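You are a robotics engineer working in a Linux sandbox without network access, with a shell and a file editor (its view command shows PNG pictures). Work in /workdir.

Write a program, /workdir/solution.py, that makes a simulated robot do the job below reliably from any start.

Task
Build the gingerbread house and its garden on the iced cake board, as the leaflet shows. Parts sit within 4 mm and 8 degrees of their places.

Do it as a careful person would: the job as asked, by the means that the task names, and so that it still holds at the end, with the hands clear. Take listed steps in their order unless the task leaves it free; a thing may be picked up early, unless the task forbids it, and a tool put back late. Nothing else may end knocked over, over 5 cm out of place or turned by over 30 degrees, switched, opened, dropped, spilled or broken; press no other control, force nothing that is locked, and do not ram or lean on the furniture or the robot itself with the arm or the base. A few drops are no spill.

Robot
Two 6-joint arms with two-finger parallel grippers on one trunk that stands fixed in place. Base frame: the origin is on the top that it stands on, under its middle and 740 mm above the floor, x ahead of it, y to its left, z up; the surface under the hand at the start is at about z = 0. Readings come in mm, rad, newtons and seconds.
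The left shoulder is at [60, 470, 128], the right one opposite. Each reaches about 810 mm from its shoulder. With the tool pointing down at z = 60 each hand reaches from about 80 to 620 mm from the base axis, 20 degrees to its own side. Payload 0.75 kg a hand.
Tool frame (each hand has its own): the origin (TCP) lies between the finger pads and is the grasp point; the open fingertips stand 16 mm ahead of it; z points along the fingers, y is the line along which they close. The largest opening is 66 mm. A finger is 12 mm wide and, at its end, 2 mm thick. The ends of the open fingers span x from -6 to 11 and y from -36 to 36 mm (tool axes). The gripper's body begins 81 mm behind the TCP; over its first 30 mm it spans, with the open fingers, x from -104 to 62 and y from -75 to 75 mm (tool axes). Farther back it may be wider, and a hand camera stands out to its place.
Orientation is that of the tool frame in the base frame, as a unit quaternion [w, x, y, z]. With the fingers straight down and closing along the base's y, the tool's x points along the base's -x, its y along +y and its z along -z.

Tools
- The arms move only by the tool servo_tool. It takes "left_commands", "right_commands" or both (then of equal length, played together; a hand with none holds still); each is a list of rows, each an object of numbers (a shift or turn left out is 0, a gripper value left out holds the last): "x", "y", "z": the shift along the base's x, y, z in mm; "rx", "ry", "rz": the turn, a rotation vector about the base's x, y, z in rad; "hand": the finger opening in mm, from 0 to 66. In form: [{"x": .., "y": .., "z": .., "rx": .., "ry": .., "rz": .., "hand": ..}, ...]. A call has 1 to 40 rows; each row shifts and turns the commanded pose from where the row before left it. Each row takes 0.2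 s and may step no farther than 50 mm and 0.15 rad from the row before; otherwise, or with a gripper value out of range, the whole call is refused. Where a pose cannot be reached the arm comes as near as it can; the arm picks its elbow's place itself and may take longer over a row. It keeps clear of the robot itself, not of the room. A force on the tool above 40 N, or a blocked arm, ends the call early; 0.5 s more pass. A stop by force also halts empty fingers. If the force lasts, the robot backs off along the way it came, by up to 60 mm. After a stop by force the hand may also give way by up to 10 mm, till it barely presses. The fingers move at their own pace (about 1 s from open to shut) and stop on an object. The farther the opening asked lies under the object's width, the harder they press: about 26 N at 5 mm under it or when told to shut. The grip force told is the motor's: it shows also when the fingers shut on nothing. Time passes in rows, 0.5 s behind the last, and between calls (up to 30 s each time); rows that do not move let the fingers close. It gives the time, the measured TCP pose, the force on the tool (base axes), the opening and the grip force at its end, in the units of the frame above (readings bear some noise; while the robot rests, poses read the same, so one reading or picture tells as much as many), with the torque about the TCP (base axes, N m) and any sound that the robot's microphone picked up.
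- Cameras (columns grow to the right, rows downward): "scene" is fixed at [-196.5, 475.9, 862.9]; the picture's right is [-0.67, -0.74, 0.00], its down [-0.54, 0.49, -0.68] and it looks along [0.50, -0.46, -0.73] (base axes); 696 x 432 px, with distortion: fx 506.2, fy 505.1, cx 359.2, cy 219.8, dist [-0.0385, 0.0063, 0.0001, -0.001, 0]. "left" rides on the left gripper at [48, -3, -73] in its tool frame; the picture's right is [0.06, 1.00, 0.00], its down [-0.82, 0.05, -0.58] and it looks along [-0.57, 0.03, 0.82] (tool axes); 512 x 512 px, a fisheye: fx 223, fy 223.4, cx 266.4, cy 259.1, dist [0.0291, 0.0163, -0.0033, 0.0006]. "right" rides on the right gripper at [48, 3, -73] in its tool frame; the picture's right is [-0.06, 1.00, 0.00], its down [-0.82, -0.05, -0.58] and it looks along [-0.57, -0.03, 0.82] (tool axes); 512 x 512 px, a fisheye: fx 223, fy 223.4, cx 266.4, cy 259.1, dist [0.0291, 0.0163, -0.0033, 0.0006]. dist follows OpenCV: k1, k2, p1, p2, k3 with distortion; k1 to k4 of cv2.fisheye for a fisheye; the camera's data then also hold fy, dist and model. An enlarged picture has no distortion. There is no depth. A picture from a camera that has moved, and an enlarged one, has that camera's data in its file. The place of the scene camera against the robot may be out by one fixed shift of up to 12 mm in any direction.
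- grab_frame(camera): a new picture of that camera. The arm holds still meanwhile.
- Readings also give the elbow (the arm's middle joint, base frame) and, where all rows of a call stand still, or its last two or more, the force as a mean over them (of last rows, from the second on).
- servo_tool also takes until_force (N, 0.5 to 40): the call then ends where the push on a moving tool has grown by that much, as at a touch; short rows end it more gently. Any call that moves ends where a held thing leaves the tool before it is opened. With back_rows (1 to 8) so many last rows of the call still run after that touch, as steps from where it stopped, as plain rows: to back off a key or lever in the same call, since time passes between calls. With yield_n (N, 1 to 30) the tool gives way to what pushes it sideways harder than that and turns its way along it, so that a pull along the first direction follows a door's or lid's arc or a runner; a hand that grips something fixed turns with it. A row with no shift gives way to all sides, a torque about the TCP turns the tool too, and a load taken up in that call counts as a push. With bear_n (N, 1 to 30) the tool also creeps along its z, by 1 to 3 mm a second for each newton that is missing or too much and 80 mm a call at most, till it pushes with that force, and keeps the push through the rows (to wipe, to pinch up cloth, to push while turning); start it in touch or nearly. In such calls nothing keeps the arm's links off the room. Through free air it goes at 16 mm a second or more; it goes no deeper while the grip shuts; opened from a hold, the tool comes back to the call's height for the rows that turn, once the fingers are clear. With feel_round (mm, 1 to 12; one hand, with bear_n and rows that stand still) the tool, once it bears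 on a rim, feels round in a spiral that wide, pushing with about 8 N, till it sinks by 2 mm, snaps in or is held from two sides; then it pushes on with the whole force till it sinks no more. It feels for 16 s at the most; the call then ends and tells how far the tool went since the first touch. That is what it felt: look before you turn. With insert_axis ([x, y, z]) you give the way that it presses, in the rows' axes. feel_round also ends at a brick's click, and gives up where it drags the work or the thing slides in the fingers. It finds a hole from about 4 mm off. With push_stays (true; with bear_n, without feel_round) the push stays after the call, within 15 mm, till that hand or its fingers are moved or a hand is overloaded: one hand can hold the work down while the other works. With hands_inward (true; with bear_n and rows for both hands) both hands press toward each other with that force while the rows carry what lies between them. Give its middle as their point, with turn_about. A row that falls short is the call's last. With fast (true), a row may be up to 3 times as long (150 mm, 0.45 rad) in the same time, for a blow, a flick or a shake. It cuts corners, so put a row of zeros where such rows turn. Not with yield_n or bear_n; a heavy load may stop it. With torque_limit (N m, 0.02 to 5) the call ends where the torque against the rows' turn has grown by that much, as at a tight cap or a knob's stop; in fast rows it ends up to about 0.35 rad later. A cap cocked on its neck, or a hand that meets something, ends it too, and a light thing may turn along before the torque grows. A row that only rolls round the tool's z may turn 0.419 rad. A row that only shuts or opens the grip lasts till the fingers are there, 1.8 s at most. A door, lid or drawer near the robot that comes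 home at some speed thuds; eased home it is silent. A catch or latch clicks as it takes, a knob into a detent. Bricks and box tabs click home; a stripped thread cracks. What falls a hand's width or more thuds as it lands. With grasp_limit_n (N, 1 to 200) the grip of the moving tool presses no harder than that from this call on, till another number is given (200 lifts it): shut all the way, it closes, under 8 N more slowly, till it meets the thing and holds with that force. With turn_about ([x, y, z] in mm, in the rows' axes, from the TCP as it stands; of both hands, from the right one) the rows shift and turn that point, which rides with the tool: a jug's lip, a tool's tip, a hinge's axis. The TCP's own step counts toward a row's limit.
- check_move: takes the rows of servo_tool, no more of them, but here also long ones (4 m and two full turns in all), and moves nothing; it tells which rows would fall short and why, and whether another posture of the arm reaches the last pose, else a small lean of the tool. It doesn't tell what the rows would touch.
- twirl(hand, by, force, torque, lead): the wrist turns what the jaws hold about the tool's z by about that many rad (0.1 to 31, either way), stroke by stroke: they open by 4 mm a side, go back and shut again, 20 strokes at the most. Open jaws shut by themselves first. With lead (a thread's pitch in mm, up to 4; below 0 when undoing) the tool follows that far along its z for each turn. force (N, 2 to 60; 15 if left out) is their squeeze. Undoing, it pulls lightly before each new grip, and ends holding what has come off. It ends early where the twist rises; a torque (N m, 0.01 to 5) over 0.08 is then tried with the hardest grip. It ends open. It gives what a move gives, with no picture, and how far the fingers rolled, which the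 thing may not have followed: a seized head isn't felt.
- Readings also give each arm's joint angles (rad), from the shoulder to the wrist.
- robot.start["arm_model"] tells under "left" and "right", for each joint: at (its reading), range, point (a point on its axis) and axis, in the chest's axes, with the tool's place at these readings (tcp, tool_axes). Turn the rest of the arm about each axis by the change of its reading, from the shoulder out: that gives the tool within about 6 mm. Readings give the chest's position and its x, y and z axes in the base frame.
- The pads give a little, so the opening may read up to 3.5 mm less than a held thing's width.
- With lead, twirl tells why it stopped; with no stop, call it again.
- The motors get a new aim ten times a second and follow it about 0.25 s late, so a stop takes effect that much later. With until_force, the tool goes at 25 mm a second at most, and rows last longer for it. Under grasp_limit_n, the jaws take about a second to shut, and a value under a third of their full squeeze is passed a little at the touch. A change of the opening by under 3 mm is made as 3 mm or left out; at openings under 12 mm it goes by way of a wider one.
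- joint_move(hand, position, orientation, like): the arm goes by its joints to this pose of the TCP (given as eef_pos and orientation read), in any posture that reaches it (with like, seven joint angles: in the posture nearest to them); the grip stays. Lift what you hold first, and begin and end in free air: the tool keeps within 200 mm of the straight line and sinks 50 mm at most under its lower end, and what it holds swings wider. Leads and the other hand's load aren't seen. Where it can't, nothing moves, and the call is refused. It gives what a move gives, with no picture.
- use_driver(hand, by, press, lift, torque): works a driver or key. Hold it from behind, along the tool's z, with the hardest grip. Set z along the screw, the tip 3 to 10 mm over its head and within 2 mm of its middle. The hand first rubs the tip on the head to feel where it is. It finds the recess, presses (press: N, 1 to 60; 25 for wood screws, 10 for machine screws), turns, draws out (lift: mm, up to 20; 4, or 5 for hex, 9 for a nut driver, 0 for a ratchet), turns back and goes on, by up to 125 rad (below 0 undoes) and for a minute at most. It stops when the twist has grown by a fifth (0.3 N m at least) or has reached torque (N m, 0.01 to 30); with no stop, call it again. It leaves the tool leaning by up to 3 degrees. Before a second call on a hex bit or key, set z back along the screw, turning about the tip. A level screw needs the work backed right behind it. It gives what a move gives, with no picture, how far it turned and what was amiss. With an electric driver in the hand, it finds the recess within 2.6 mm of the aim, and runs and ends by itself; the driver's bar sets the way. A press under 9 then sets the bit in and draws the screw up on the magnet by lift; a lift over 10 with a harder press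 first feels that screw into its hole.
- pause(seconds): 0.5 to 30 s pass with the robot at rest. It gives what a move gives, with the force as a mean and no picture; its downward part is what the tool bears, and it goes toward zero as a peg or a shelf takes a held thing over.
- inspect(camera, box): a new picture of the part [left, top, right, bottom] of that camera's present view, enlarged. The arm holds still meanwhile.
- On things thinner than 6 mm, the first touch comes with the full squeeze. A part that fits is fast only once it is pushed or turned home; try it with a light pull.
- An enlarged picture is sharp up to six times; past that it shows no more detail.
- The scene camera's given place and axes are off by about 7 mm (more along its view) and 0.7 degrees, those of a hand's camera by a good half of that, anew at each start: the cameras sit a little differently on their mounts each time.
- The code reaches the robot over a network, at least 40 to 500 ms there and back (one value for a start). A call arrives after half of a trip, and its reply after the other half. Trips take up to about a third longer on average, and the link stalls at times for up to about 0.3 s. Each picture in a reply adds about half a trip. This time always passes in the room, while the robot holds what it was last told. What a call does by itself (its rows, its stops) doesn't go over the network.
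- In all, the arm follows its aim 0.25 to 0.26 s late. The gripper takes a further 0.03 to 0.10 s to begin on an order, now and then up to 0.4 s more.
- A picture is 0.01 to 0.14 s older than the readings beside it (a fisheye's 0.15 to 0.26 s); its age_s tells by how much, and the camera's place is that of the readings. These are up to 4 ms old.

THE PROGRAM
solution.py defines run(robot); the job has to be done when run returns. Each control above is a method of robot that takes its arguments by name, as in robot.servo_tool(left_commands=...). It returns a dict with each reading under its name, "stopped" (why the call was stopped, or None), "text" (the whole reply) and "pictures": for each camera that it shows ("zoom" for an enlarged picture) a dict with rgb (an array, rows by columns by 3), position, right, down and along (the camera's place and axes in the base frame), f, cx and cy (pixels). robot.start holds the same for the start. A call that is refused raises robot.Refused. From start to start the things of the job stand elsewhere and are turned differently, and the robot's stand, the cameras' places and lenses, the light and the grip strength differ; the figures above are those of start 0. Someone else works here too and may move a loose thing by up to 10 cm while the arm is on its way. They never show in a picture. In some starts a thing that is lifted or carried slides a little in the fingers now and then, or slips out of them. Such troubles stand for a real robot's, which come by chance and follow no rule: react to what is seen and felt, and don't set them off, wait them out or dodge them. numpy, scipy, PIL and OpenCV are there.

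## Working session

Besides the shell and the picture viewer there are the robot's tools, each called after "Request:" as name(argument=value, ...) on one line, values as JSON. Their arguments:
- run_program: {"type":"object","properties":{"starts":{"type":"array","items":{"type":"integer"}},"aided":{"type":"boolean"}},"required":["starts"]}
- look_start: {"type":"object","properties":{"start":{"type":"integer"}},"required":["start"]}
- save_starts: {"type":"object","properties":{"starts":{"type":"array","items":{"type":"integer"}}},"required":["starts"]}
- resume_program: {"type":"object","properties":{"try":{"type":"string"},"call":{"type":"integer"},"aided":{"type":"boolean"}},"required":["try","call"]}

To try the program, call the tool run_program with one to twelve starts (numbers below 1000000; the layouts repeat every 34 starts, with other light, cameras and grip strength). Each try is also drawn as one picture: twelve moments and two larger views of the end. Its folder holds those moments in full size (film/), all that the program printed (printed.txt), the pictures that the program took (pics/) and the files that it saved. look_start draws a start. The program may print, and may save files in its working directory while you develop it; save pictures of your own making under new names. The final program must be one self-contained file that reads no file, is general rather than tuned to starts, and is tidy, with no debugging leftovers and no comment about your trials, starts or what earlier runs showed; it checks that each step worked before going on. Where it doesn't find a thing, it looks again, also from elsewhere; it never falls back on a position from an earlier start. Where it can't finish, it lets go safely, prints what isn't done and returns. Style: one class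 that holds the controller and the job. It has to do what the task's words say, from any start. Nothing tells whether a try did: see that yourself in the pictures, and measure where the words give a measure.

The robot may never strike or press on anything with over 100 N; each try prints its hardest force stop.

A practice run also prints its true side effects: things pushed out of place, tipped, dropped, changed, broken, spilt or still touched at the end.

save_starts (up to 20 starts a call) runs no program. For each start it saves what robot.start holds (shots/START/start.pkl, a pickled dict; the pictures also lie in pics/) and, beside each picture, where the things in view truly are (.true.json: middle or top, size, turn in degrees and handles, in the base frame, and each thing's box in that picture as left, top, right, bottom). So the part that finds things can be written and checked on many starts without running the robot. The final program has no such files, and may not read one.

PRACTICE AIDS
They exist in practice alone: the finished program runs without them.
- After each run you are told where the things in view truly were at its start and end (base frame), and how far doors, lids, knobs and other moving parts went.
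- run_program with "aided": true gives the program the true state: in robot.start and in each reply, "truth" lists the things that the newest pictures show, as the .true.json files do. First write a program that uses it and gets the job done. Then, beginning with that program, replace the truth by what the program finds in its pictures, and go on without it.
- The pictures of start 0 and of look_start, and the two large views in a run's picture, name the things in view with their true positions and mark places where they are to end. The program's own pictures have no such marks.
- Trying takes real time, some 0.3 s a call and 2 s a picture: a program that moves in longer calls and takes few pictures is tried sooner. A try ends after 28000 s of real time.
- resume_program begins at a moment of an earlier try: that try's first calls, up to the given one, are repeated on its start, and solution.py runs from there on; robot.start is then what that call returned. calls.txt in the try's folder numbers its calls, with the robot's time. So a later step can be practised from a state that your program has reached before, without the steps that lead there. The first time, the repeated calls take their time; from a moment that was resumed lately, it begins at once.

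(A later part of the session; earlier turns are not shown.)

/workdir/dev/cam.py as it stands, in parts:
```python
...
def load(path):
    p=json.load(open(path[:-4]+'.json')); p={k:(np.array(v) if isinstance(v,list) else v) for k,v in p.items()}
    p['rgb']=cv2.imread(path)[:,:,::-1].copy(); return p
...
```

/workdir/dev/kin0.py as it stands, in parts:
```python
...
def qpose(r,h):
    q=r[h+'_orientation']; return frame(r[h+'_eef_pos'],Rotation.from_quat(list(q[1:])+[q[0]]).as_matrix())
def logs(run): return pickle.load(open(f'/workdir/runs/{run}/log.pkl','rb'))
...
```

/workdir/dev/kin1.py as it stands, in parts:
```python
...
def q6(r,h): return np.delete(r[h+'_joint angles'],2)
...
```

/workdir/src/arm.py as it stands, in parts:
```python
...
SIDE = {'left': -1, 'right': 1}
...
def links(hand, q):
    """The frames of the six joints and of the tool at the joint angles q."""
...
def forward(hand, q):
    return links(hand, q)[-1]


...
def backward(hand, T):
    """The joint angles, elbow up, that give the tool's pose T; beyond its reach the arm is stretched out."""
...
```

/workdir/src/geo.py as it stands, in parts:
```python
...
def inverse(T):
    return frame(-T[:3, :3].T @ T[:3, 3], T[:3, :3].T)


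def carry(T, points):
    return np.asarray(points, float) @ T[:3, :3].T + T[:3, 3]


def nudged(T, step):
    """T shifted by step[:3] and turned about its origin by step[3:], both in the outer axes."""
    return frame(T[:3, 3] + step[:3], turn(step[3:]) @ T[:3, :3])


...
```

View /workdir/start0/pics/000_scene.png

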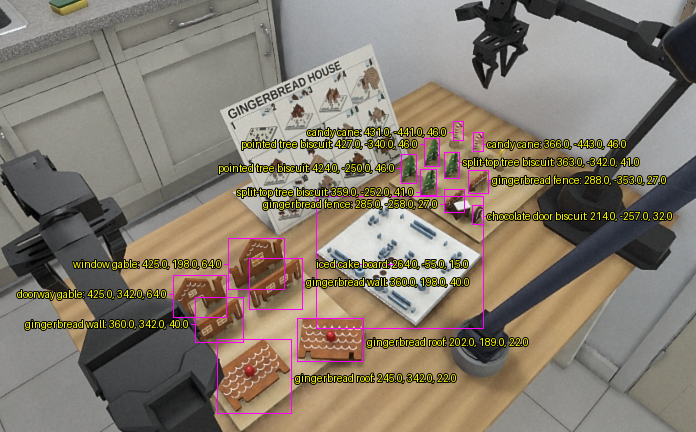

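```bash
cd /workdir/dev; cat > kin3.py <<'EOF'
from kin1 import *
out=pickle.load(open('../tmp/kin.pkl','rb'))
def grav(h,q):
    F=links(h,q); s=SIDE[h]
    ax=[sg*T[:3,k] for T,k,sg in zip(F,(2,1,1,0,1,0),(s,1,1,s,1,s))]
    ms=[(1,0.8,carry(F[1],[20,0,210])),(2,0.4,carry(F[2],[100,0,0])),(3,0.45,carry(F[3],[250,0,0])),(4,0.12,carry(F[4],[45,0,10])),(5,0.65,carry(F[6],[-15,0,-100]))]
    return np.array([sum(m*9.81e-3*ax[j]@np.cross(c-F[j][:3,3],[0,0,-1]) for i,m,c in ms if i>=j) for j in range(6)])
if __name__=='__main__':
 for run,rows in out.items():
  L=logs(run)
  rows=[r for r in rows if r[5]>0.65]
  G=[grav(r[0],r[1]) for r in rows]
  D=[]
  for r in rows:
      prev=[x for n,k,x in L[:r[7]] if n=='servo_tool'][-2]; D.append(np.sign(r[1]-q6(prev,r[0]))*(np.abs(r[1]-q6(prev,r[0]))>0.01))
  for mode in ('off','grav','sign','all'):
    def res(p,show=False):
        E=[];Bd=nudged(np.eye(4),p[:6]*[1,1,1,.01,.01,.01])
        for (h,q,tcp,rd,T,qy,C,i,last),g,d in zip(rows,G,D):
            a=p[6:36] if h=='left' else p[36:]
            dq=np.radians(a[:6]+(mode!='off')*a[12:18]*g+(mode in('sign','all'))*a[18:24]*np.tanh(g/0.05)+(mode=='all')*a[24:30]*d)
            true=forward(h,q+dq)@inverse(forward(h,q))@tcp
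            M=nudged(inverse(tcp)@rd,a[6:12]*[1,1,1,.01745,.01745,.01745])
            e=gap(true,Bd@T@inverse(M)); E.append(np.r_[e[:3],np.degrees(e[3:])])
        E=np.array(E)
        if show: return E
        pr=np.r_[[2]*6,([3]*6+[3]*3+[.5]*3+[1]*6+[1]*6+[.5]*6)*2]
        return np.r_[(E/[.5,.5,.5,.15,.15,.15]).ravel(),p/pr]
    p=np.zeros(66); r0=res(p); J=np.array([(res(p+0.01*e)-r0)/0.01 for e in np.eye(66)]).T
    for it in range(10):
        r=res(p); w=1/(1+(r/(30/(1+it)**1.3))**2); w[-66:]=1
        p=p-np.linalg.solve(J.T@(J*w[:,None]),J.T@(w*r))
    E=res(p,True); hs=np.array([r[0] for r in rows]); mad=lambda e:1.48*np.median(np.abs(e),0)
    print(run,mode,'L',mad(E[hs=='left']),'R',mad(E[hs=='right']))
    if mode in('all','off'): print(p[:6]);print(np.c_[p[6:36].reshape(5,6),p[36:].reshape(5,6)][:5 if mode=='all' else 2])
EOF
time python kin3.py
```

```text
006_start17 off L [0.99 1.19 1.54 0.3  0.36 0.11] R [0.24 0.3  0.32 0.23 0.11 0.04]
[-0.81  0.4  -0.57  0.04  1.23 -1.33]
[[ 2.05  1.23 -0.34 -3.49 -1.87  0.83 -0.06  0.45  0.67 -1.83  0.29 -0.29]
 [-4.61  3.08 -1.79  0.2  -0.01 -0.09 -1.18  2.43  6.68  0.28 -0.32 -0.07]]
006_start17 grav L [1.03 1.12 1.23 0.3  0.4  0.14] R [0.28 0.41 0.26 0.19 0.12 0.03]
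006_start17 sign L [1.18 0.79 1.06 0.26 0.21 0.15] R [0.3  0.34 0.3  0.18 0.12 0.04]
006_start17 all L [1.32 0.8  0.98 0.21 0.24 0.13] R [0.3  0.31 0.24 0.17 0.12 0.04]
[-0.56  0.92  0.38  0.38  0.91 -1.18]
[[ 2.2   1.31 -0.79 -3.75 -1.16  1.02  0.01  0.26  1.12 -1.89  0.3  -0.29]
 [-5.11  2.73 -0.98  0.12 -0.35 -0.08 -1.24  2.46  6.99  0.3  -0.33 -0.06]
 [ 0.   -0.03 -0.01 -0.42 -0.34  0.02  0.   -0.   -0.14 -0.05  0.33 -0.01]
 [ 0.    0.15 -0.09  0.17  0.49  0.46  0.    0.03  0.12  0.04  0.02  0.09]
 [ 0.05  0.02  0.13  0.14  0.06 -0.09 -0.02 -0.02 -0.01  0.01  0.   -0.02]]
006_start2 off L [0.82 0.79 1.59 0.13 0.32 0.07] R [0.51 0.56 0.74 0.24 0.25 0.06]
[ 1.62  4.09  1.87 -0.08 -0.3  -1.5 ]
[[ 0.32 -0.91  0.49  0.13 -1.47  2.47 -0.85 -0.04 -0.65  1.26  1.54 -0.18]
 [ 2.96  2.91 -3.81  0.07 -0.31 -0.16 -2.29 -4.11 -2.31  0.29  0.29  0.09]]
006_start2 grav L [0.7  0.44 0.92 0.14 0.2  0.07] R [0.56 0.52 0.64 0.2  0.22 0.09]
006_start2 sign L [0.69 0.45 0.86 0.15 0.19 0.07] R [0.55 0.57 0.62 0.19 0.23 0.07]
006_start2 all L [0.53 0.9  0.9  0.18 0.25 0.06] R [0.52 0.67 0.43 0.21 0.19 0.06]
[ 2.01  3.59  1.59 -0.26 -0.61 -1.59]
[[ 0.37 -0.93 -1.01  0.11 -1.53  2.46 -0.78 -0.15  0.19  1.05  1.61 -0.09]
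 [ 2.88  3.06 -3.33  0.   -0.48 -0.15 -2.33 -4.2  -2.18  0.25  0.28  0.09]
 [ 0.    0.    0.3   0.19  0.02 -0.03  0.    0.   -0.18 -0.19  0.71  0.01]
 [ 0.   -0.1  -0.11  0.17 -0.01 -0.1   0.   -0.02  0.02 -0.03 -0.09  0.06]
 [-0.03 -0.12 -0.01  0.01 -0.1  -0.01 -0.02 -0.07 -0.02  0.02 -0.01  0.03]]
006_start19 off L [2.87 2.67 4.44 0.66 0.61 0.18] R [0.38 0.56 0.17 0.3  0.09 0.04]
[ 0.83  1.4   0.85 -0.41  1.07 -0.99]
[[ 1.82 -0.46  0.76 -2.56 -2.83 -1.08  0.03  0.36  0.15 -0.57 -0.04  0.5 ]
 [-3.49  1.28  5.26  0.05  0.7   0.01 -4.17 -0.69 -0.61  0.11 -0.08  0.03]]
006_start19 grav L [2.48 2.64 4.07 0.85 0.58 0.15] R [0.35 0.63 0.16 0.28 0.12 0.04]
006_start19 sign L [2.29 2.59 4.06 0.85 0.58 0.17] R [0.34 0.67 0.17 0.26 0.14 0.05]
006_start19 all L [2.25 3.58 3.36 0.65 0.51 0.18] R [0.4  0.57 0.16 0.23 0.12 0.04]
[ 1.43  1.34  1.88 -0.13  0.79 -1.1 ]
[[ 2.11 -1.64 -4.48 -2.74 -2.4  -0.97 -0.03 -0.24  0.61 -0.6  -0.01  0.52]
 [-3.66  2.11  3.78 -0.05  0.59 -0.01 -4.31 -0.7   0.13  0.11 -0.1   0.02]
 [ 0.    0.21  1.01  0.88 -0.23 -0.01  0.    0.03 -0.08  0.23  0.28  0.02]
 [ 0.   -0.18 -0.5  -0.25 -0.01  0.19  0.   -0.03  0.07  0.04 -0.    0.2 ]
 [-0.13 -0.05  0.2  -0.28  0.16 -0.16 -0.01 -0.02 -0.03  0.02 -0.02  0.  ]]
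real	0m9.590s
user	0m11.437s
sys	0m0.460s
```

```bash
cd /workdir/dev; cat > kin4.py <<'EOF'
from kin3 import *
for run in ('006_start19','006_start17'):
  for h,q,tcp,rd,T,qy,C,i,last in out[run]:
    if h!='left': continue
    true=T@inverse(rd)@tcp; e=gap(tcp,true)
    print(h[0],i,np.degrees(q).round(0),'e',e[:3].round(1),np.degrees(e[3:]).round(1),'dq',np.degrees(backward(h,true)-backward(h,tcp)).round(1),round(qy,2),np.sqrt(np.diag(C))[:3].round(2))
EOF
python kin4.py
```

```text
l 75 [ 36.  37.  22.   2. 126. 122.] e [-7.8 -1.5 -6.2] [-0.3 -4.3 -0.6] dq [  1.7 -10.1  19.1  -2.7 -12.6  -0.4] 0.78 [3.21 4.69 2.58]
l 78 [ 36.  37.  24.   2. 125. 122.] e [-8.5 -6.3 -1.2] [ 0.9 -4.7 -1.1] dq [ 2.7 -7.4 13.5 -4.  -9.2 -0.3] 0.83 [3.28 4.76 2.38]
l 81 [ 36.  37.  23.   3. 125. 122.] e [-9.3 -7.4  1.4] [ 1.1 -4.9 -1.2] dq [ 3.  -7.  12.1 -4.4 -8.4 -0.3] 0.81 [3.25 4.57 2.34]
l 84 [ 36.  37.  23.   2. 126. 122.] e [-6.5 -2.2 -6.8] [-0.2 -4.  -0.8] dq [  1.6  -9.1  17.5  -2.6 -11.7  -0.5] 0.81 [3.31 4.48 2.64]
l 87 [ 36.  37.  22.   3. 126. 122.] e [-9.2 -7.  -0.1] [ 1.  -4.9 -1.2] dq [ 2.9 -7.6 13.5 -4.3 -9.2 -0.3] 0.81 [3.29 4.57 2.33]
l 91 [ 45.  34.  37.  -1. 115.  83.] e [ 0.2 -4.5 -8.3] [-0.7 -2.9 -1.8] dq [ 1.  -3.   6.8 -1.7 -6.4 -1. ] 0.72 [2.28 2.68 0.97]
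l 93 [ 41.  40.  20.  -1. 125.  94.] e [-6.3 -6.6 -0.6] [-0.3 -4.7 -1.2] dq [  2.3  -8.4  15.5  -3.1 -10.9   0. ] 0.91 [2.95 4.26 1.41]
l 95 [ 38.  28.  60.   2.  99. 125.] e [ -3.8 -13.5   1.8] [ 3.6 -4.6 -2.7] dq [ 3.9  0.4 -1.1 -5.6 -0.5  0.9] 0.85 [1.49 3.5  1.26]
l 97 [ 45.  13.  78.   5.  92. 175.] e [-3.6 -5.4 -6.7] [-0.3 -4.6 -2.4] dq [ 2.4 -2.   3.9 -3.1 -5.3 -0.2] 0.92 [1.32 1.16 0.8 ]
l 99 [ 45.  31.  43.   3. 110. 137.] e [-3.4 -3.8 -7.7] [-0.9 -3.9 -1.5] dq [ 1.5 -4.   8.  -2.4 -7.4 -0.8] 0.84 [1.45 1.81 0.87]
l 101 [ 47.  19.  60.  -1. 108.  81.] e [-0.8 -4.3 -7.4] [-0.8 -3.3 -1.9] dq [ 1.4 -2.   4.4 -2.  -5.2 -0.6] 0.86 [2.05 2.28 0.94]
l 103 [ 43.  19.  56.  -4. 112.  47.] e [-3.9 -6.4 -0.2] [ 1.1 -3.8 -1.8] dq [ 2.6 -1.5  2.5 -3.4 -2.9  0.2] 0.78 [2.76 1.43 1.47]
l 105 [ 44.  21.  60.  -5. 100.  10.] e [ 1.4 -9.4 -3. ] [ 1.3 -3.  -2.2] dq [ 2.   0.4  0.1 -3.1 -1.9 -0.4] 0.7 [1.69 0.78 1.14]
l 107 [ 44.  22.  60.  -3.  96. -40.] e [-4.2 -5.2 -1.5] [ 1.  -4.7 -2. ] dq [ 2.5 -2.2  4.1 -4.1 -4.4  0.4] 0.7 [2.22 0.95 1.51]
l 109 [ 38.  19.  66.  -1.  92. -79.] e [-2.4 -8.2 -4.4] [ 1.5 -4.2 -2.3] dq [ 2.6 -1.3  3.  -3.9 -4.   0.2] 0.79 [1.31 0.86 1.57]
l 111 [ 47.  17.  70.  -4.  93. -28.] e [ -4.4 -10.6  -2.4] [ 1.2 -4.5 -2.2] dq [ 3.2 -0.7  1.8 -4.2 -3.1  1.1] 0.64 [1.52 0.82 0.96]
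l 113 [ 46.  44.  14.  -6. 122.   3.] e [ -0.1 -12.3   2.3] [ 0.5 -3.8 -1.1] dq [ 2.2  1.2 -2.4 -3.6 -1.1 -0.8] 0.83 [1.54 0.92 1.07]
l 115 [ 46.  45.  14.  -6. 122.   4.] e [ -0.7 -11.   -2.9] [ 1.  -3.1 -1.3] dq [ 2.  -0.5  1.9 -3.2 -2.8 -0.7] 0.82 [1.56 0.88 1.06]
l 117 [51. 12. 74. -5. 92. 54.] e [  0.4 -10.8  -1.9] [ 0.6 -3.4 -2.4] dq [ 2.3  0.4  0.1 -3.  -2.2 -0.1] 0.84 [1.34 0.67 0.73]
l 119 [ 55.   7.  82. -29.  94.  96.] e [-3.5  8.1  6.6] [-2.1 -2.7 -3.3] dq [ 0.3 -4.7  5.1 -1.  -4.6 -0.9] 0.88 [7.73 7.6  7.9 ]
l 121 [ 48.  33.  39. -23. 125. 100.] e [-2.9  0.   6.6] [-0.5 -1.  -0.6] dq [ 0.5 -1.2  0.7 -0.4 -0.5 -0.1] 0.52 [8.   7.68 8.  ]
l 123 [ 53.  30.  47. -28. 122.  72.] e [-1.9  1.4  8.5] [-0.6 -1.8 -2.4] dq [ 0.8 -2.5  2.4 -1.2 -2.1 -1. ] 0.66 [7.7  7.47 7.95]
l 125 [45. 11. 68. -2. 82. 48.] e [ -0.8 -11.2   5.2] [ 1.7 -3.9 -1.7] dq [ 2.7  0.6 -1.4 -4.2 -0.7  0.3] 0.82 [2.3  1.22 1.45]
l 127 [ 45.  -7. 106. -25.  56.  10.] e [-4.3 -7.4 -0.1] [ 0.3 -4.7 -3.3] dq [ 2.4 -1.6  3.6 -5.2 -4.6  2.6] 0.67 [1.86 1.31 2.41]
l 129 [ 33.   8.  67.  20. 114. -31.] e [-3.2 -5.9 -3.5] [ 1.1 -3.7 -0.8] dq [ 2.5 -1.3  1.7 -3.3 -2.8 -0.1] 0.81 [2.85 1.87 1.8 ]
l 131 [ 34.   7.  76.  23. 109. -89.] e [-8.5 -9.  -7.3] [ 1.  -4.6 -0.9] dq [ 3.5 -2.2  3.  -3.6 -4.5  0.6] 0.71 [1.82 1.31 1.57]
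l 133 [  43.   14.   74.   -8.  109. -129.] e [-2.9 -5.3 -1.6] [ 0.9 -3.6 -2.9] dq [ 2.5 -1.4  2.3 -3.1 -2.9  0. ] 0.46 [3.78 2.72 2.87]
l 75 [ 38.  42.  18.   1. 125. 138.] e [-5.6 -0.5 -1.8] [ 1.5 -3.8  1.4] dq [ 1.9 -8.  15.2 -3.9 -9.2  1.6] 0.87 [1.86 2.79 1.97]
l 78 [ 38.  42.  17.   1. 125. 138.] e [-6.  -0.9 -1.7] [ 1.6 -3.9  1.4] dq [ 2.  -8.4 16.  -4.  -9.6  1.6] 0.88 [1.85 2.66 1.97]
l 81 [ 38.  42.  19.   1. 124. 138.] e [-5.7 -0.5 -2.1] [ 1.5 -3.8  1.3] dq [ 1.9 -8.3 15.8 -3.9 -9.6  1.5] 0.84 [1.73 2.74 1.9 ]
l 84 [ 38.  44.  14.   2. 127. 138.] e [-4.8 -1.9 -2. ] [ 1.6 -3.6  1.4] dq [  1.9  -9.4  18.4  -3.9 -10.7   1.5] 0.87 [1.81 2.64 1.98]
l 87 [ 38.  44.  14.   2. 126. 138.] e [-5.  -2.5 -1.7] [ 1.8 -3.7  1.3] dq [  2.   -9.3  18.1  -4.1 -10.5   1.4] 0.84 [1.65 2.52 1.84]
l 91 [ 46.  41.  32.  -1. 114.  98.] e [-4.6 -4.2  1.7] [ 2.7 -5.2  0.5] dq [ 2.8 -2.3  4.  -5.7 -3.1  1.9] 0.78 [2.22 2.19 0.75]
l 93 [ 44.  46.  15.  -1. 124. 106.] e [-4.7 -4.2  2.2] [ 2.2 -4.7  0.9] dq [ 2.5 -6.3 11.8 -5.1 -7.2  1.5] 0.83 [2.58 4.01 1.5 ]
l 95 [ 41.  32.  57.   1.  97. 138.] e [-3.3 -0.6 -4.2] [ 1.9 -3.8 -0.3] dq [ 1.9 -1.9  4.  -3.8 -3.6  1.6] 0.82 [1.02 2.75 1.56]
l 97 [ 45.  21.  72.   3.  91. 175.] e [-4.6 -3.8 -4. ] [ 2.  -3.8 -0.5] dq [ 2.6 -0.8  2.  -4.  -2.3  2.3] 0.81 [0.62 0.75 0.62]
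l 99 [ 46.  43.  28.   2. 114. 137.] e [-5.5 -2.2 -2.2] [ 1.7 -4.3  0.7] dq [ 2.2 -4.4  8.5 -4.4 -5.8  1.7] 0.87 [0.84 1.32 0.81]
l 101 [ 48.  26.  56.  -2. 104.  81.] e [ 5.4 -1.9  7.8] [ 2.8 -2.9 -0.1] dq [ 1.3  1.8 -4.3 -4.1  2.6  0.4] 0.79 [4.22 3.11 1.24]
l 103 [ 43.  25.  52.  -3. 108.  47.] e [ 0.4 -0.5  3.7] [ 1.9 -4.6  0.6] dq [ 1.9 -1.5  1.9 -4.5 -2.2  1.7] 0.7 [3.46 2.14 2.45]
l 105 [43. 28. 54. -4. 97. 10.] e [ 7.6 -5.6  1.3] [ 1.8 -3.5 -0.2] dq [ 1.4  1.3 -2.2 -3.8 -0.4  0.7] 0.84 [1.74 0.74 1.22]
l 107 [ 44.  30.  52.  -2.  95. -41.] e [ 5.7 -8.9  0.8] [ 1.6 -3.4  0.1] dq [ 1.7  1.7 -2.8 -3.7 -0.1  1.3] 0.56 [1.37 0.97 1.31]
l 109 [ 38.  28.  57.   1.  93. -80.] e [ 3.3 -9.8 -1.7] [ 2. -3. -0.] dq [ 2.   1.3 -1.7 -3.5 -0.6  1.7] 0.74 [0.84 0.93 1.78]
l 111 [ 47.  24.  64.  -2.  91. -30.] e [ 6.  -8.6  0.4] [ 1.6 -3.6 -0.3] dq [ 1.7  1.4 -2.1 -3.8 -0.5  1.4] 0.6 [1.19 0.81 0.94]
l 113 [ 46.  47.  17.  -4. 115.  -2.] e [ 6.3 -8.7  0.9] [ 1.5 -3.4  0.8] dq [ 1.5  3.3 -6.1 -4.   1.5  0.3] 0.71 [1.48 0.84 1.14]
l 115 [ 46.  48.  14.  -4. 117.  -1.] e [ 6.6 -8.9  0.5] [ 1.4 -3.4  0.9] dq [ 1.4  2.  -3.2 -3.9  0.1  0.5] 0.73 [1.46 0.83 1.13]
l 117 [51. 16. 76. -5. 85. 48.] e [ 3.7 -3.   1.3] [ 1.2 -4.4 -0.5] dq [ 1.8 -0.3  0.7 -4.4 -1.9  1.7] 0.73 [1.5  0.59 1.07]
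l 119 [ 56.  11.  83. -31.  89.  93.] e [ 0.8 -3.7  3.5] [-3.8 -0.9 -0.7] dq [-0.4 -1.8  1.4  1.2 -3.4  0.6] 0.04 [8. 8. 8.]
l 121 [ 49.  41.  31. -24. 125.  94.] e [ 0. -0.  0.] [-0.  0.  0.] dq [-0.  0.  0.  0. -0. -0.] 0.0 [8. 8. 8.]
l 123 [ 53.  36.  43. -28. 119.  67.] e [-5.4 -0.8  3.5] [-3.   2.1 -1.7] dq [-0.4 -2.2  1.9  3.4 -1.4 -1. ] 0.09 [8. 8. 8.]
l 125 [46. 15. 69. -3. 76. 43.] e [-1.9 -3.2  4. ] [ 1.4 -5.1  0.3] dq [ 2.5 -1.5  2.3 -5.6 -3.   2.8] 0.75 [2.73 1.22 2.29]
l 127 [ 45.  -1. 106. -28.  49.   8.] e [ 6.5 11.   4.3] [-1.7 -2.7 -2. ] dq [-2.4 -2.5  3.2 -0.  -5.4 -2.5] 0.43 [4.49 1.91 3.29]
l 129 [ 34.  12.  68.  20. 108. -37.] e [ 4.5 -7.7 -4.2] [ 2.4 -2.9  1. ] dq [ 2.1  0.8 -1.2 -3.5 -1.4  2.1] 0.83 [2.17 1.28 1.38]
l 131 [ 35.  12.  75.  24. 105. -96.] e [-1.3 -7.5 -5.9] [ 2.3 -2.8  0.5] dq [ 2.4 -0.1  0.2 -3.2 -2.   2.1] 0.76 [1.39 1.21 1.27]
l 133 [  43.   21.   69.   -8.  107. -133.] e [-2.4 -5.6 -4.3] [ 1.8 -3.6 -0.5] dq [ 2.3 -0.5  1.7 -3.2 -2.2  2.4] 0.39 [1.65 2.02 1.72]
```

```bash
cd /workdir/dev; cat > fric1.py <<'EOF'
from kin3 import *
for run in ('006_start17','006_start19'):
  L=logs(run); cmd={h:qpose(L[0][2],h) for h in SIDE}; prev=L[0][2]
  for i,(n,k,r) in enumerate(L):
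    if n!='servo_tool': continue
    for h in SIDE:
        rows=k.get(h+'_commands')
        if not rows: continue
        path=[cmd[h]]
        for row in rows: path.append(nudged(path[-1],np.array([row.get(a,0) for a in ('x','y','z','rx','ry','rz')],float)))
        cmd[h]=path[-1]; Q=np.array([backward(h,T) for T in path]); 
        d=np.diff(Q,axis=0); d=d[np.abs(d).sum(1)>1e-6]
        if not len(d): continue
        if h=='right' or i<60: print(h[0],i,'q',np.degrees(Q[-1]).round(0),'last',np.degrees(d[-1]).round(1),'lag',(np.degrees(q6(r,h)-Q[-1])).round(2),'g',grav(h,Q[-1])[1:].round(1))
    prev=r
  print()
EOF
python fric1.py
```

```text
l 1 q [ 30. -14.  91.  -0. 103.  30.] last [ 6.9 -0.5 -1.8 -0.   2.2  6.9] lag [ 0.63  1.09  0.1  -0.17  0.21  0.57] g [ 4.6  5.1  0.   0.1 -0. ]
r 2 q [ 30. -14.  91.   0. 103.  30.] last [ 3.4 -2.4 -2.6 -0.1  4.8  3.4] lag [ 0.05  1.66  0.04 -0.    0.1  -0.18] g [ 4.6  5.1  0.   0.1 -0. ]
l 3 q [ 47. -18. 120. -19.  63.  54.] last [ 4.3  0.5  6.4 -6.8 -9.4  8.4] lag [ 0.13  0.26 -0.15 -0.12  0.42  0.01] g [4.3 5.2 0.3 0.2 0. ]
l 7 q [ 13. -19. 116.  15.  67. -48.] last [ -3.7   1.6  -1.9   3.    3.2 -11.2] lag [-0.19 -0.69  0.81  0.61  0.04 -0.26] g [ 4.3  5.3 -0.2  0.2  0. ]
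l 11 q [ 53.  14.  79. -21.  97. 115.] last [ 0.3  3.2 -4.5  0.9  3.8  6.4] lag [ 0.36  0.2   0.04 -0.65  0.92 -0.22] g [ 7.6  4.9  0.3 -0.1 -0. ]
l 15 q [  33.   -2.   96.   -6.   77. -146.] last [-0.9 -1.1  1.4  0.1 -1.8  6. ] lag [  6.92   9.82 -10.41  -2.85  13.12 321.15] g [ 5.9  5.1  0.   0.  -0. ]
l 19 q [   2.    9.   84.   23.   95. -109.] last [-2.7  1.  -0.6  2.5  1.   4. ] lag [ 37.07  -1.51   2.04 -30.36  -5.08 284.31] g [ 7.1  5.  -0.3 -0.1  0. ]
l 23 q [ 29. -26. 127.   6.  90.  29.] last [ 2.1 -1.1  1.6  0.3  1.   9. ] lag [  9.13  33.51 -41.11 -13.68   0.38 146.43] g [ 3.1  5.  -0.  -0.   0. ]
l 26 q [ 69. -25. 128. -12.  87. 132.] last [ 3.6  2.1 -0.9 -1.5  1.3 10.7] lag [-30.02  32.25 -41.95   3.73   3.42  43.94] g [ 3.1  4.8  0.2 -0.2 -0. ]
l 29 q [ 56.  -3. 105.  10.  84.  54.] last [-0.8  3.3 -3.5  2.3  1.6 -7.9] lag [-17.69  48.22 -81.94   3.13  41.12  69.7 ] g [ 5.7  5.  -0.  -0.   0. ]
l 32 q [ 78.   6.  96. -10.  90. 140.] last [ 1.8  2.3 -2.3 -1.4  2.4  8.6] lag [-27.92  28.62 -51.33   6.57  16.76  34.81] g [ 6.6  4.8  0.2 -0.2 -0. ]
l 35 q [ 30. -14.  91.  -0. 103.  30.] last [ -6.6   1.1  -4.    1.7   3.5 -13.1] lag [  5.73  53.06 -69.74   1.38  21.81 105.13] g [ 4.6  5.1  0.   0.1 -0. ]
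r 36 q [ 57. -43. 141. -27.  67.  65.] last [ 10.5  -5.8  11.2 -10.   -5.2  14.8] lag [-7.25  5.13 -6.76  6.02  3.38 -7.71] g [ 1.7  5.3  0.4  0.2 -0. ]
r 42 q [ 57.  -8. 114. -25.  84. 114.] last [-0.9  3.8 -4.   1.4  2.5  4.7] lag [-4.75  0.67 -4.51  5.02  1.95 -5.02] g [ 5.   4.8  0.4 -0.1  0. ]
r 48 q [-11. -21. 126.  25.  75. -92.] last [-2.3  2.8 -2.2  0.2  3.5 -8.8] lag [ 5.06  0.35 -3.87 -6.15  0.1   9.54] g [ 3.7  5.  -0.4 -0.  -0. ]
r 54 q [ 19.   2. 100.   4.  91.  18.] last [ 0.8  2.8 -2.9  0.3  2.9  7.1] lag [-0.15  5.61 -8.36 -0.37  9.16  1.7 ] g [ 6.2  4.9 -0.  -0.1  0. ]
r 60 q [ 39.  16.  83. -13. 103. 150.] last [ 0.6  1.9 -2.3 -0.1  2.3  7.4] lag [-3.14 -0.45 -2.78  3.64 -0.29 -1.22] g [ 7.6  4.7  0.2 -0.3 -0. ]
r 66 q [ 30. -14.  91.   0. 103.  30.] last [-1.5 -0.7 -0.9  1.9  1.6 -8. ] lag [-1.78  8.36 -9.18  0.92  8.69  0.34] g [4.6 5.1 0.  0.1 0. ]
r 136 q [61. 19. 83.  0. 78. 61.] last [ 2.4  5.7 -4.2  0.  -1.5  2.4] lag [-3.44  4.   -7.48  3.61  9.35 -1.95] g [8.1 5.  0.1 0.1 0. ]
r 153 q [68. 18. 84.  0. 78. 12.] last [ 0.9 -0.  -0.1 -0.   0.1 -6.2] lag [-1.25  4.94 -9.14 -0.8  10.81  0.97] g [8.1 5.1 0.  0.1 0. ]
r 155 q [ 63.  24.  78.  -0.  78. -36.] last [-0.8  1.1 -1.2 -0.   0.1 -7.9] lag [ 0.61  3.21 -7.2  -4.41  8.54  2.93] g [ 8.7  5.1 -0.1  0.1  0. ]
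r 157 q [ 68.  24.  77.  -0.  79. -70.] last [ 0.7 -0.  -0.1 -0.   0.1 -5.7] lag [ 0.84  2.93 -3.84 -5.67  3.74  3.62] g [ 8.7  5.  -0.1  0.   0. ]
r 159 q [  60.   13.   89.   -0.   78. -112.] last [-1.8 -2.1  1.9  0.   0.1 -8.6] lag [ 0.58  0.48 -0.56 -4.53 -1.44  3.16] g [ 7.5  5.  -0.1 -0.   0. ]
r 161 q [ 61.  11.  90.  -0.  79. -64.] last [ 0.2 -0.2  0.2  0.   0.1  6.8] lag [ 0.95  2.07 -4.09 -5.67  4.1   3.3 ] g [ 7.4  5.  -0.1  0.1  0. ]
r 163 q [ 64.  16.  84.  -0.  80. -36.] last [ 0.6  1.2 -1.6  0.   0.4  7.2] lag [ 0.37  3.15 -6.53 -4.7   7.31  2.55] g [ 7.9  5.1 -0.1  0.1  0. ]
r 165 q [67. 16. 78.  0. 86. 10.] last [ 0.6  0.1 -1.2  0.   1.1  7.6] lag [ -1.17   5.35 -10.02  -1.32  10.88   0.27] g [8.  5.2 0.  0.1 0. ]
r 167 q [59. 22. 69.  0. 88. 59.] last [-0.9  0.9 -1.2  0.   0.3  6.1] lag [ -2.59   6.   -11.33   3.32  11.14  -1.04] g [8.6 5.1 0.1 0.1 0. ]
r 169 q [ 66.  25.  68.   0.  86. 106.] last [ 1.1  0.6 -0.4 -0.  -0.2  7.9] lag [-4.04  3.28 -6.63  5.67  5.55 -2.24] g [ 8.8  5.1  0.1 -0.   0. ]
r 171 q [ 57.  14.  96.   0.  70. 131.] last [-2.2 -1.6  4.5 -0.  -2.9  4.8] lag [-4.12  2.02 -2.61  5.67  1.47 -4.56] g [ 7.4  4.7  0.1 -0.1  0. ]
r 173 q [68. 17. 85.  0. 78. 91.] last [ 1.6  0.7 -1.9  0.   1.2 -5.8] lag [-4.36  2.21 -5.31  5.5   6.28 -2.94] g [7.9 5.  0.1 0.  0. ]
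r 175 q [55. 19. 85.  0. 76. 45.] last [-2.6  0.7 -0.5 -0.  -0.1 -9.1] lag [ -2.18   5.22 -10.1    2.18  10.97  -0.6 ] g [8.1 5.  0.1 0.1 0. ]
r 177 q [ 49.   8. 104.  26.  69.  -6.] last [-1.1 -0.9  2.2  4.3  0.6 -9. ] lag [-0.57  6.3  -9.36 -3.26 10.3   4.08] g [ 6.8  4.8 -0.3  0.1  0. ]
r 179 q [ 44.  12.  89.  23.  78. -45.] last [-0.8  0.9 -2.7 -0.3  1.4 -6.5] lag [ 1.11  3.68 -8.58 -5.43  7.82  5.61] g [ 7.6  5.1 -0.3  0.1  0. ]
r 181 q [ 70.  31.  67. -19.  88. -66.] last [ 2.3  1.6 -1.2 -4.2  0.2 -2.8] lag [ 0.39  1.45 -2.99 -5.19  3.19  1.21] g [ 9.2  5.   0.1 -0.  -0. ]
r 183 q [  60.   20.   88.    5.   71. -120.] last [-1.6 -0.4  1.6  3.8 -0.4 -8.6] lag [ 0.53  0.27  0.   -4.36 -1.84  4.04] g [ 8.   4.8 -0.1 -0.  -0. ]
r 185 q [ 65.  14.  95. -22.  60. -66.] last [ 0.9  0.1  0.1 -4.6 -0.   8.5] lag [ 0.52  2.39 -2.45 -5.76  2.62  4.52] g [ 7.6  5.   0.1  0.2 -0. ]
r 187 q [ 62.   6. 110. -11.  51. -16.] last [-0.4 -1.2  2.3  1.3 -1.7  6.1] lag [ 0.16  4.75 -7.07 -3.27  9.15  2.81] g [ 6.6  4.8  0.1  0.2 -0. ]
r 189 q [ 71.   4. 112. -14.  49.  29.] last [ 2.  -0.1  0.3 -0.9 -0.4  9.3] lag [-2.2   5.12 -8.1   2.   10.44 -2.63] g [ 6.4  4.8  0.1  0.3 -0. ]
r 191 q [ 52.   7. 107.  12.  52.  38.] last [-2.7  0.6 -0.7  3.5  0.5  1.5] lag [-2.57  3.63 -8.07  1.41 11.17 -0.96] g [ 6.8  4.9 -0.   0.2  0. ]
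r 193 q [ 62.  51.  26.   7. 128. 104.] last [  0.2   9.7 -18.    2.6  12.6   7.5] lag [-3.48 -2.8   4.05  3.19 -3.14 -4.6 ] g [10.3  4.7  0.  -0.3 -0. ]
r 195 q [ 61.  22.  75.   3.  73. 134.] last [ 0.3 -2.8  5.  -1.6 -7.   5.2] lag [-3.44 -0.45  3.28  3.02 -4.45 -7.47] g [8.6 5.1 0.  0.1 0. ]
r 197 q [61. 17. 68.  0. 95. 31.] last [ 0.3 -0.5 -0.2 -0.7  1.1 -7.2] lag [-4.3   3.64 -5.52  4.13  6.38 -6.5 ] g [8.1 5.2 0.  0.1 0. ]
r 198 q [ 30. -14.  91.   0. 103.  30.] last [-6.3 -2.7  0.4 -0.   2.3 -2.1] lag [-4.93  5.9  -5.97  3.78  4.79 -7.05] g [ 4.6  5.1  0.   0.1 -0. ]

l 1 q [ 30. -14.  91.  -0. 103.  30.] last [-5.9 -3.   1.1  0.1  1.9 -5.9] lag [-0.23  0.97 -1.79  0.57  0.9  -0.18] g [4.6 5.1 0.  0.1 0. ]
r 2 q [ 30. -14.  91.  -0. 103.  30.] last [ 3.8  2.9 -5.9  0.   2.7  3.8] lag [ 0.17 -0.23  0.33 -0.11 -0.02 -0.06] g [4.6 5.1 0.  0.1 0. ]
l 3 q [ 49. -18. 120. -20.  63.  56.] last [ 4.8  0.8  6.2 -6.9 -9.1  8.9] lag [-0.8  -0.49 -1.14  1.57  0.92 -2.05] g [4.3 5.2 0.3 0.2 0. ]
l 7 q [ 15. -19. 117.  15.  67. -46.] last [ -3.8   1.5  -1.8   3.1   3.1 -11.4] lag [-0.93 -0.2  -0.9   1.24  2.33 -0.97] g [ 4.3  5.3 -0.2  0.2 -0. ]
l 11 q [ 54.  15.  78. -20.  98. 116.] last [ 0.2  3.2 -4.6  1.   3.8  6.4] lag [ 0.45 -0.62 -0.16 -0.99  0.73 -0.57] g [ 7.6  4.9  0.3 -0.1  0. ]
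l 15 q [  34.   -2.   96.   -6.   77. -145.] last [-0.8 -1.2  1.4  0.1 -1.8  6.1] lag [  7.62  10.13 -11.54  -4.11  14.24 319.89] g [6.  5.1 0.  0.  0. ]
l 19 q [   3.    8.   85.   23.   94. -108.] last [-2.7  0.9 -0.5  2.5  0.9  3.9] lag [ 38.21  -0.27  -0.42 -32.34  -2.92 283.33] g [ 7.   5.  -0.3 -0.1  0. ]
l 23 q [ 29. -15. 118.   6.  88.  28.] last [ 1.5 -0.4  1.1  0.2  0.8  8.4] lag [ 12.01  22.96 -33.44 -15.28   4.1  147.36] g [ 4.3  4.9 -0.  -0.  -0. ]
l 26 q [ 60. -16. 121. -13.  84. 124.] last [ 3.3  1.6 -0.8 -1.9  1.4 10.4] lag [-19.68  24.02 -36.2    3.65   8.32  51.44] g [ 4.1  4.8  0.2 -0.1 -0. ]
l 29 q [52.  4. 97.  9. 87. 51.] last [-0.5  3.1 -3.7  2.3  2.  -7.5] lag [-12.63  39.96 -72.73   4.08  38.66  69.3 ] g [ 6.5  5.  -0.  -0.   0. ]
l 32 q [ 73.  11.  89. -11.  90. 135.] last [ 1.8  2.1 -2.3 -1.6  2.4  8.6] lag [-20.67  24.14 -46.43   6.22  17.9   40.14] g [ 7.2  4.8  0.2 -0.2 -0. ]
l 35 q [ 30. -14.  91.  -0. 103.  30.] last [ -6.3   0.2  -3.2   1.7   3.5 -12.8] lag [  2.86  46.07 -62.7    1.89  22.67  89.15] g [ 4.6  5.1  0.   0.1 -0. ]
r 36 q [ 57. -43. 141. -27.  67.  65.] last [ 10.5  -5.8  11.2 -10.   -5.2  14.8] lag [ -8.97   5.42  -8.43   7.4    4.42 -10.23] g [ 1.7  5.3  0.4  0.2 -0. ]
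r 42 q [ 57.  -8. 114. -25.  84. 114.] last [-0.9  3.8 -4.   1.4  2.5  4.7] lag [-5.38  0.15 -6.    5.54  2.46 -6.86] g [ 5.   4.8  0.4 -0.1  0. ]
r 48 q [-11. -21. 126.  25.  75. -92.] last [-2.3  2.8 -2.2  0.2  3.5 -8.8] lag [ 6.09  0.98 -6.56 -7.46  2.62 11.37] g [ 3.7  5.  -0.4 -0.   0. ]
r 54 q [ 19.   2. 100.   4.  91.  18.] last [ 0.8  2.8 -2.9  0.3  2.9  7.1] lag [ -0.84   6.12 -10.65   0.6   11.45   0.96] g [ 6.2  4.9 -0.  -0.1  0. ]
r 60 q [ 39.  16.  83. -13. 103. 150.] last [ 0.6  1.9 -2.3 -0.1  2.3  7.4] lag [-2.91 -1.08 -4.16  3.3   0.11 -1.74] g [ 7.6  4.7  0.2 -0.3  0. ]
r 66 q [ 30. -14.  91.   0. 103.  30.] last [-1.5 -0.7 -0.9  1.9  1.6 -8. ] lag [ -2.47   9.45 -12.28   2.12  10.87  -0.23] g [4.6 5.1 0.  0.1 0. ]
r 136 q [55. 22. 79.  0. 80. 55.] last [ 1.9  5.8 -4.7  0.  -1.1  1.9] lag [ -3.33   5.15 -11.97   4.18  12.52  -2.01] g [8.5 5.1 0.1 0.1 0. ]
r 153 q [62. 20. 81.  0. 79.  6.] last [ 0.9 -0.2  0.2 -0.  -0.  -6.2] lag [ -1.38   7.33 -13.94  -0.4   14.54   0.32] g [8.3 5.1 0.  0.1 0. ]
r 155 q [ 58.  27.  73.  -0.  80. -42.] last [-0.7  1.3 -1.5 -0.   0.2 -7.8] lag [  0.65   5.13 -12.31  -4.7   12.31   2.29] g [ 9.   5.1 -0.1  0.1  0. ]
r 157 q [ 62.  26.  74.  -0.  80. -76.] last [ 0.7 -0.1  0.1 -0.   0.1 -5.7] lag [ 1.03  4.49 -8.04 -6.3   7.18  3.4 ] g [ 8.9  5.  -0.1  0.   0. ]
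r 159 q [  54.   16.   84.   -0.   80. -118.] last [-1.8 -1.8  1.7  0.   0.2 -8.6] lag [ 0.93  1.08 -3.35 -5.33  0.86  3.29] g [ 7.8  5.  -0.1 -0.   0. ]
r 161 q [ 55.  14.  86.  -0.  80. -71.] last [ 0.2 -0.3  0.2  0.   0.1  6.8] lag [ 1.08  2.98 -7.55 -6.19  6.95  2.63] g [ 7.7  5.1 -0.1  0.   0. ]
r 163 q [ 58.  18.  80.  -0.  81. -42.] last [ 0.6  1.1 -1.5  0.   0.4  7.3] lag [  0.6    4.97 -11.31  -5.1   11.4    1.87] g [ 8.2  5.1 -0.1  0.1  0. ]
r 165 q [61. 18. 74.  0. 87.  4.] last [ 0.6  0.1 -1.1  0.   1.   7.6] lag [ -1.3    7.91 -16.15  -0.97  15.14  -0.25] g [8.2 5.2 0.  0.1 0. ]
r 167 q [54. 26. 63.  0. 90. 53.] last [-0.8  1.1 -1.6  0.   0.5  6.2] lag [ -2.82   8.81 -18.42   4.13  15.2   -0.7 ] g [9.  5.2 0.1 0.1 0. ]
r 169 q [ 61.  28.  64.   0.  88. 101.] last [ 1.1  0.4 -0.1 -0.  -0.3  7.9] lag [ -4.12   5.75 -10.05   6.3    7.36  -2.1 ] g [ 9.   5.1  0.1 -0.   0. ]
r 171 q [ 51.  18.  91.   0.  72. 125.] last [-2.2 -1.4  4.2 -0.  -2.8  4.7] lag [-3.83  2.02 -4.55  6.07  2.96 -4.21] g [ 7.8  4.8  0.1 -0.   0. ]
r 173 q [62. 19. 82.  0. 79. 85.] last [ 1.6  0.5 -1.6  0.   1.1 -5.8] lag [-4.32  2.99 -8.4   6.02  8.31 -2.96] g [8.2 5.  0.1 0.  0. ]
r 175 q [50. 23. 79.  0. 78. 40.] last [-2.4  1.1 -1.2 -0.   0.1 -8.9] lag [ -2.42   6.23 -13.78   3.09  13.76  -0.67] g [8.6 5.1 0.1 0.1 0. ]
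r 177 q [ 43.  12.  98.  25.  73. -11.] last [-1.2 -0.8  2.1  4.   0.9 -8.6] lag [ -0.41   7.03 -12.3   -2.85  12.88   4.55] g [ 7.3  4.9 -0.3  0.   0. ]
r 179 q [ 39.  18.  81.  23.  82. -48.] last [-0.7  1.1 -3.1 -0.2  1.5 -6.3] lag [  1.23   5.38 -13.36  -5.18  11.33   5.71] g [ 8.1  5.1 -0.3  0.1  0. ]
r 181 q [ 65.  32.  64. -20.  88. -71.] last [ 2.3  1.2 -0.5 -4.2 -0.4 -2.6] lag [ 0.57  3.17 -7.9  -5.95  6.19 -0.01] g [ 9.4  5.1  0.1 -0.  -0. ]
r 183 q [  54.   23.   84.    5.   74. -125.] last [-1.6 -0.2  1.3  3.6  0.1 -8.5] lag [ 0.7   0.62 -2.46 -4.92 -0.01  3.94] g [ 8.3  4.8 -0.1 -0.  -0. ]
r 185 q [ 58.  16.  92. -20.  58. -73.] last [ 0.8 -0.1  0.3 -4.6 -0.6  8.6] lag [ 0.97  3.14 -5.49 -6.13  5.51  3.9 ] g [ 7.9  5.   0.1  0.2 -0. ]
r 187 q [ 55.   8. 107.  -9.  51. -24.] last [-0.5 -1.2  2.2  1.5 -1.6  5.8] lag [  0.4    5.42 -10.44  -3.28  12.69   2.36] g [ 6.9  4.9  0.   0.3 -0. ]
r 189 q [ 64.   6. 111. -11.  48.  20.] last [ 1.9 -0.4  0.6 -0.8 -0.6  9.2] lag [ -2.39   5.51 -11.28   2.69  14.05  -3.76] g [ 6.6  4.9  0.1  0.3 -0. ]
r 191 q [ 45.  11. 102.  14.  55.  31.] last [-2.5  0.9 -1.2  3.2  1.   2.1] lag [ -2.52   4.46 -11.1    1.45  13.77  -0.42] g [ 7.2  4.9 -0.1  0.2  0. ]
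r 193 q [ 58.  59.  11.   5. 136.  99.] last [  0.4  11.5 -21.7   2.4  14.7   7.6] lag [ -4.46  -8.78  13.7    2.96 -10.85 -10.76] g [10.5  4.5  0.  -0.3 -0. ]
r 195 q [ 55.  26.  70.   4.  76. 128.] last [ 0.1 -3.1  5.6 -1.1 -7.4  4.8] lag [ -3.31  -3.39   7.38   1.18  -9.41 -11.84] g [8.9 5.1 0.  0.1 0. ]
r 197 q [55. 21. 63.  0. 96. 25.] last [ 0.2 -0.5 -0.1 -0.8  0.9 -7.2] lag [ -6.54   3.16  -6.63   7.91   6.82 -12.87] g [8.5 5.2 0.  0.1 0. ]
r 198 q [ 30. -14.  91.   0. 103.  30.] last [-5.3 -3.5  1.3 -0.   2.3 -1.1] lag [ -9.74   5.9   -7.18   8.08   4.97 -15.76] g [4.6 5.1 0.  0.1 0. ]
```

```bash
cd /workdir/dev; cat > t.py <<'EOF'
from kin3 import *
L=logs('006_start17')
m=L[0][2]['arm_model']
for h in m: print(h,np.degrees(m[h]['range']).round(0).tolist())
for i in (15,36,42):
    print(i,L[i][2]['text'][:1500]); print([k for k in L[i][2]])
EOF
python t.py; cat ../runs/006_start17/calls.txt | head -20; ls ../runs/006_start17 ../runs/006_start17/film
```

```text
left [[-175.0, 175.0], [-104.0, 70.0], [0.0, 0.0], [2.0, 178.0], [-175.0, 175.0], [-105.0, 126.0], [-175.0, 175.0]]
right [[-175.0, 175.0], [-104.0, 70.0], [0.0, 0.0], [2.0, 178.0], [-175.0, 175.0], [-105.0, 126.0], [-175.0, 175.0]]
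15 clock: 19.7
left_eef_pos: [376.6, 247.1, 203.0]
left_orientation: [-0.084, 0.921, -0.381, -0.004]
left_ft_force: [11.3, -9.5, 5.7]
left_wrist_torque: [0.21, 0.16, -0.01]
left_width: 66.0
left_grasp_force: 0.0
left_joint angles: [0.695, 0.129, 0.0, 1.501, -0.157, 1.569, 3.054]
left_elbow: [135.0, 406.8, 418.2]
left hand out of reach, approached as far as the arm can: row 11 (row 11: joint 6 at its end (1 is at the shoulder); short by 2.0 mm and 0.07 rad)
right_eef_pos: [303.6, -327.6, 296.5]
right_orientation: [-0.007, -0.002, 1.0, -0.004]
right_ft_force: [4.4, 2.0, 0.0]
right_wrist_torque: [0.1, -0.09, 0.03]
right_width: 66.0
right_grasp_force: 0.1
right_joint angles: [0.531, -0.222, 0.0, 1.583, 0.0, 1.799, 0.527]
right_elbow: [53.1, -474.0, 433.9]
left joints allow a turn about the tool's z of: [6.109, 0.0]
chest position: [-0.1, -0.0, 128.1]
chest axes: [[1.0, 0.0, 0.0], [0.0, 1.0, 0.0], [0.0, 0.0, 1.0]]
['stopped', 'text', 'clock', 'left_eef_pos', 'left_orientation', 'left_ft_force', 'left_wrist_torque', 'left_width', 'left_grasp_force', 'left_joint angles', 'left_elbow', 'left hand out of reach, approached as far as the arm can', 'right_eef_pos', 'right_orientation', 'right_ft_force', 'right_wrist_torque', 'right_width', 'right_grasp_force', 'right_joint angles', 'right_elbow', "left joints allow a turn about the tool's z of", 'chest position', 'chest axes', 'truth', 'pictures']
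36 clock: 38.1
left_eef_pos: [443.9, 186.3, 276.6]
left_orientation: [0.014, 0.758, -0.651, -0.043]
left_ft_force: [-13.2, 9.8, -8.7]
left_wrist_torque: [-0.1, -0.26, 0.07]
left_width: 66.0
left_grasp_force: 0.1
left_joint angles: [0.628, 0.7, 0.0, 0.323, 0.026, 2.206, 2.363]
left_elbow: [253.2, 330.0, 319.0]
right_eef_pos: [245.0, -353.8, 185.2]
right_orientation: [0.208, 0.019, 0.978, -0.015]
right_ft_force: [0.6, -1.2, -8.3]
right_wrist_torque: [0.23, -0.25, 0.11]
right_width: 66.0
right_grasp_force: 0.1
right_joint angles: [0.873, -0.658, 0.0, 2.342, -0.363, 1.232, 0.993]
right_elbow: [-26.9, -573.9, 402.0]
right joints allow a turn about the tool's z of: [1.92, -4.014]
the right upper arm leant on something, up to 110 N
chest position: [-0.1, -0.1, 128.1]
chest axes: [[1.0, 0.0, -0.0001], [0.0, 1.0, 0.0], [0.0001, 0.0, 1.0]]
hardest press of base, trunk or arm so far: 95 N
stops so far: 1
stopped in row 5 (right hand): the arm was blocked (upper arm on something outside); the commanded pose is now the measured one
['stopped', 'text', 'clock', 'left_eef_pos', 'left_orientation', 'left_ft_force', 'left_wrist_torque', 'left_width', 'left_grasp_force', 'left_joint angles', 'left_elbow', 'right_eef_pos', 'right_orientation', 'right_ft_force', 'right_wrist_torque', 'right_width', 'right_grasp_force', 'right_joint angles', 'right_elbow', "right joints allow a turn about the tool's z of", 'the right upper arm leant on something, up to 110 N', 'chest position', 'chest axes', 'hardest press of base, trunk or arm so far', 'stops so far', 'stopped in row 5 (right hand)', 'truth', 'pictures']
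42 clock: 43.4
left_eef_pos: [446.0, 185.2, 270.6]
left_orientation: [0.014, 0.758, -0.65, -0.047]
left_ft_force: [10.6, -7.0, 6.3]
left_wrist_torque: [0.1, 0.23, 0.0]
left_width: 66.0
left_grasp_force: 0.0
left_joint angles: [0.628, 0.696, 0.0, 0.354, 0.024, 2.185, 2.363]
left_elbow: [252.9, 330.1, 320.0]
right_eef_pos: [290.6, -284.1, 185.2]
right_orientation: [0.156, 0.448, 0.875, -0.096]
right_ft_force: [-8.7, -9.3, -5.4]
right_wrist_torque: [0.25, -0.27, 0.19]
right_width: 66.0
right_grasp_force: 0.1
right_joint angles: [0.908, -0.131, 0.0, 1.909, -0.344, 1.501, 1.901]
right_elbow: [72.1, -454.1, 433.2]
right joints allow a turn about the tool's z of: [1.047, -4.887]
the right upper arm leant on something, up to 23 N
chest position: [-0.1, -0.0, 128.1]
chest axes: [[1.0, 0.0, 0.0], [0.0, 1.0, 0.0], [0.0, 0.0, 1.0]]
hardest press of base, trunk or arm so far: 95 N
stops so far: 1
['stopped', 'text', 'clock', 'left_eef_pos', 'left_orientation', 'left_ft_force', 'left_wrist_torque', 'left_width', 'left_grasp_force', 'left_joint angles', 'left_elbow', 'right_eef_pos', 'right_orientation', 'right_ft_force', 'right_wrist_torque', 'right_width', 'right_grasp_force', 'right_joint angles', 'right_elbow', "right joints allow a turn about the tool's z of", 'the right upper arm leant on something, up to 23 N', 'chest position', 'chest axes', 'hardest press of base, trunk or arm so far', 'stops so far', 'truth', 'pictures']
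1 1.9 s servo_tool
2 3.3 s servo_tool
3 5.2 s servo_tool
4 5.5 s grab_frame
5 6.0 s inspect
6 6.5 s inspect
7 9.3 s servo_tool
8 9.6 s grab_frame
9 10.0 s inspect
10 10.5 s inspect
11 15.1 s servo_tool
12 15.4 s grab_frame
13 16.0 s inspect
14 16.5 s inspect
15 19.7 s servo_tool
16 20.0 s grab_frame
17 20.4 s inspect
18 20.9 s inspect
19 22.1 s servo_tool
20 22.4 s grab_frame
../runs/006_start17:
calls.txt
film
film.png
log.pkl
pics
printed.txt
solution.py

../runs/006_start17/film:
00_0s.png
01_16s.png
02_33s.png
03_50s.png
04_69s.png
05_82s.png
06_108s.png
07_129s.png
08_159s.png
09_187s.png
10_222s.png
11_257s.png
```

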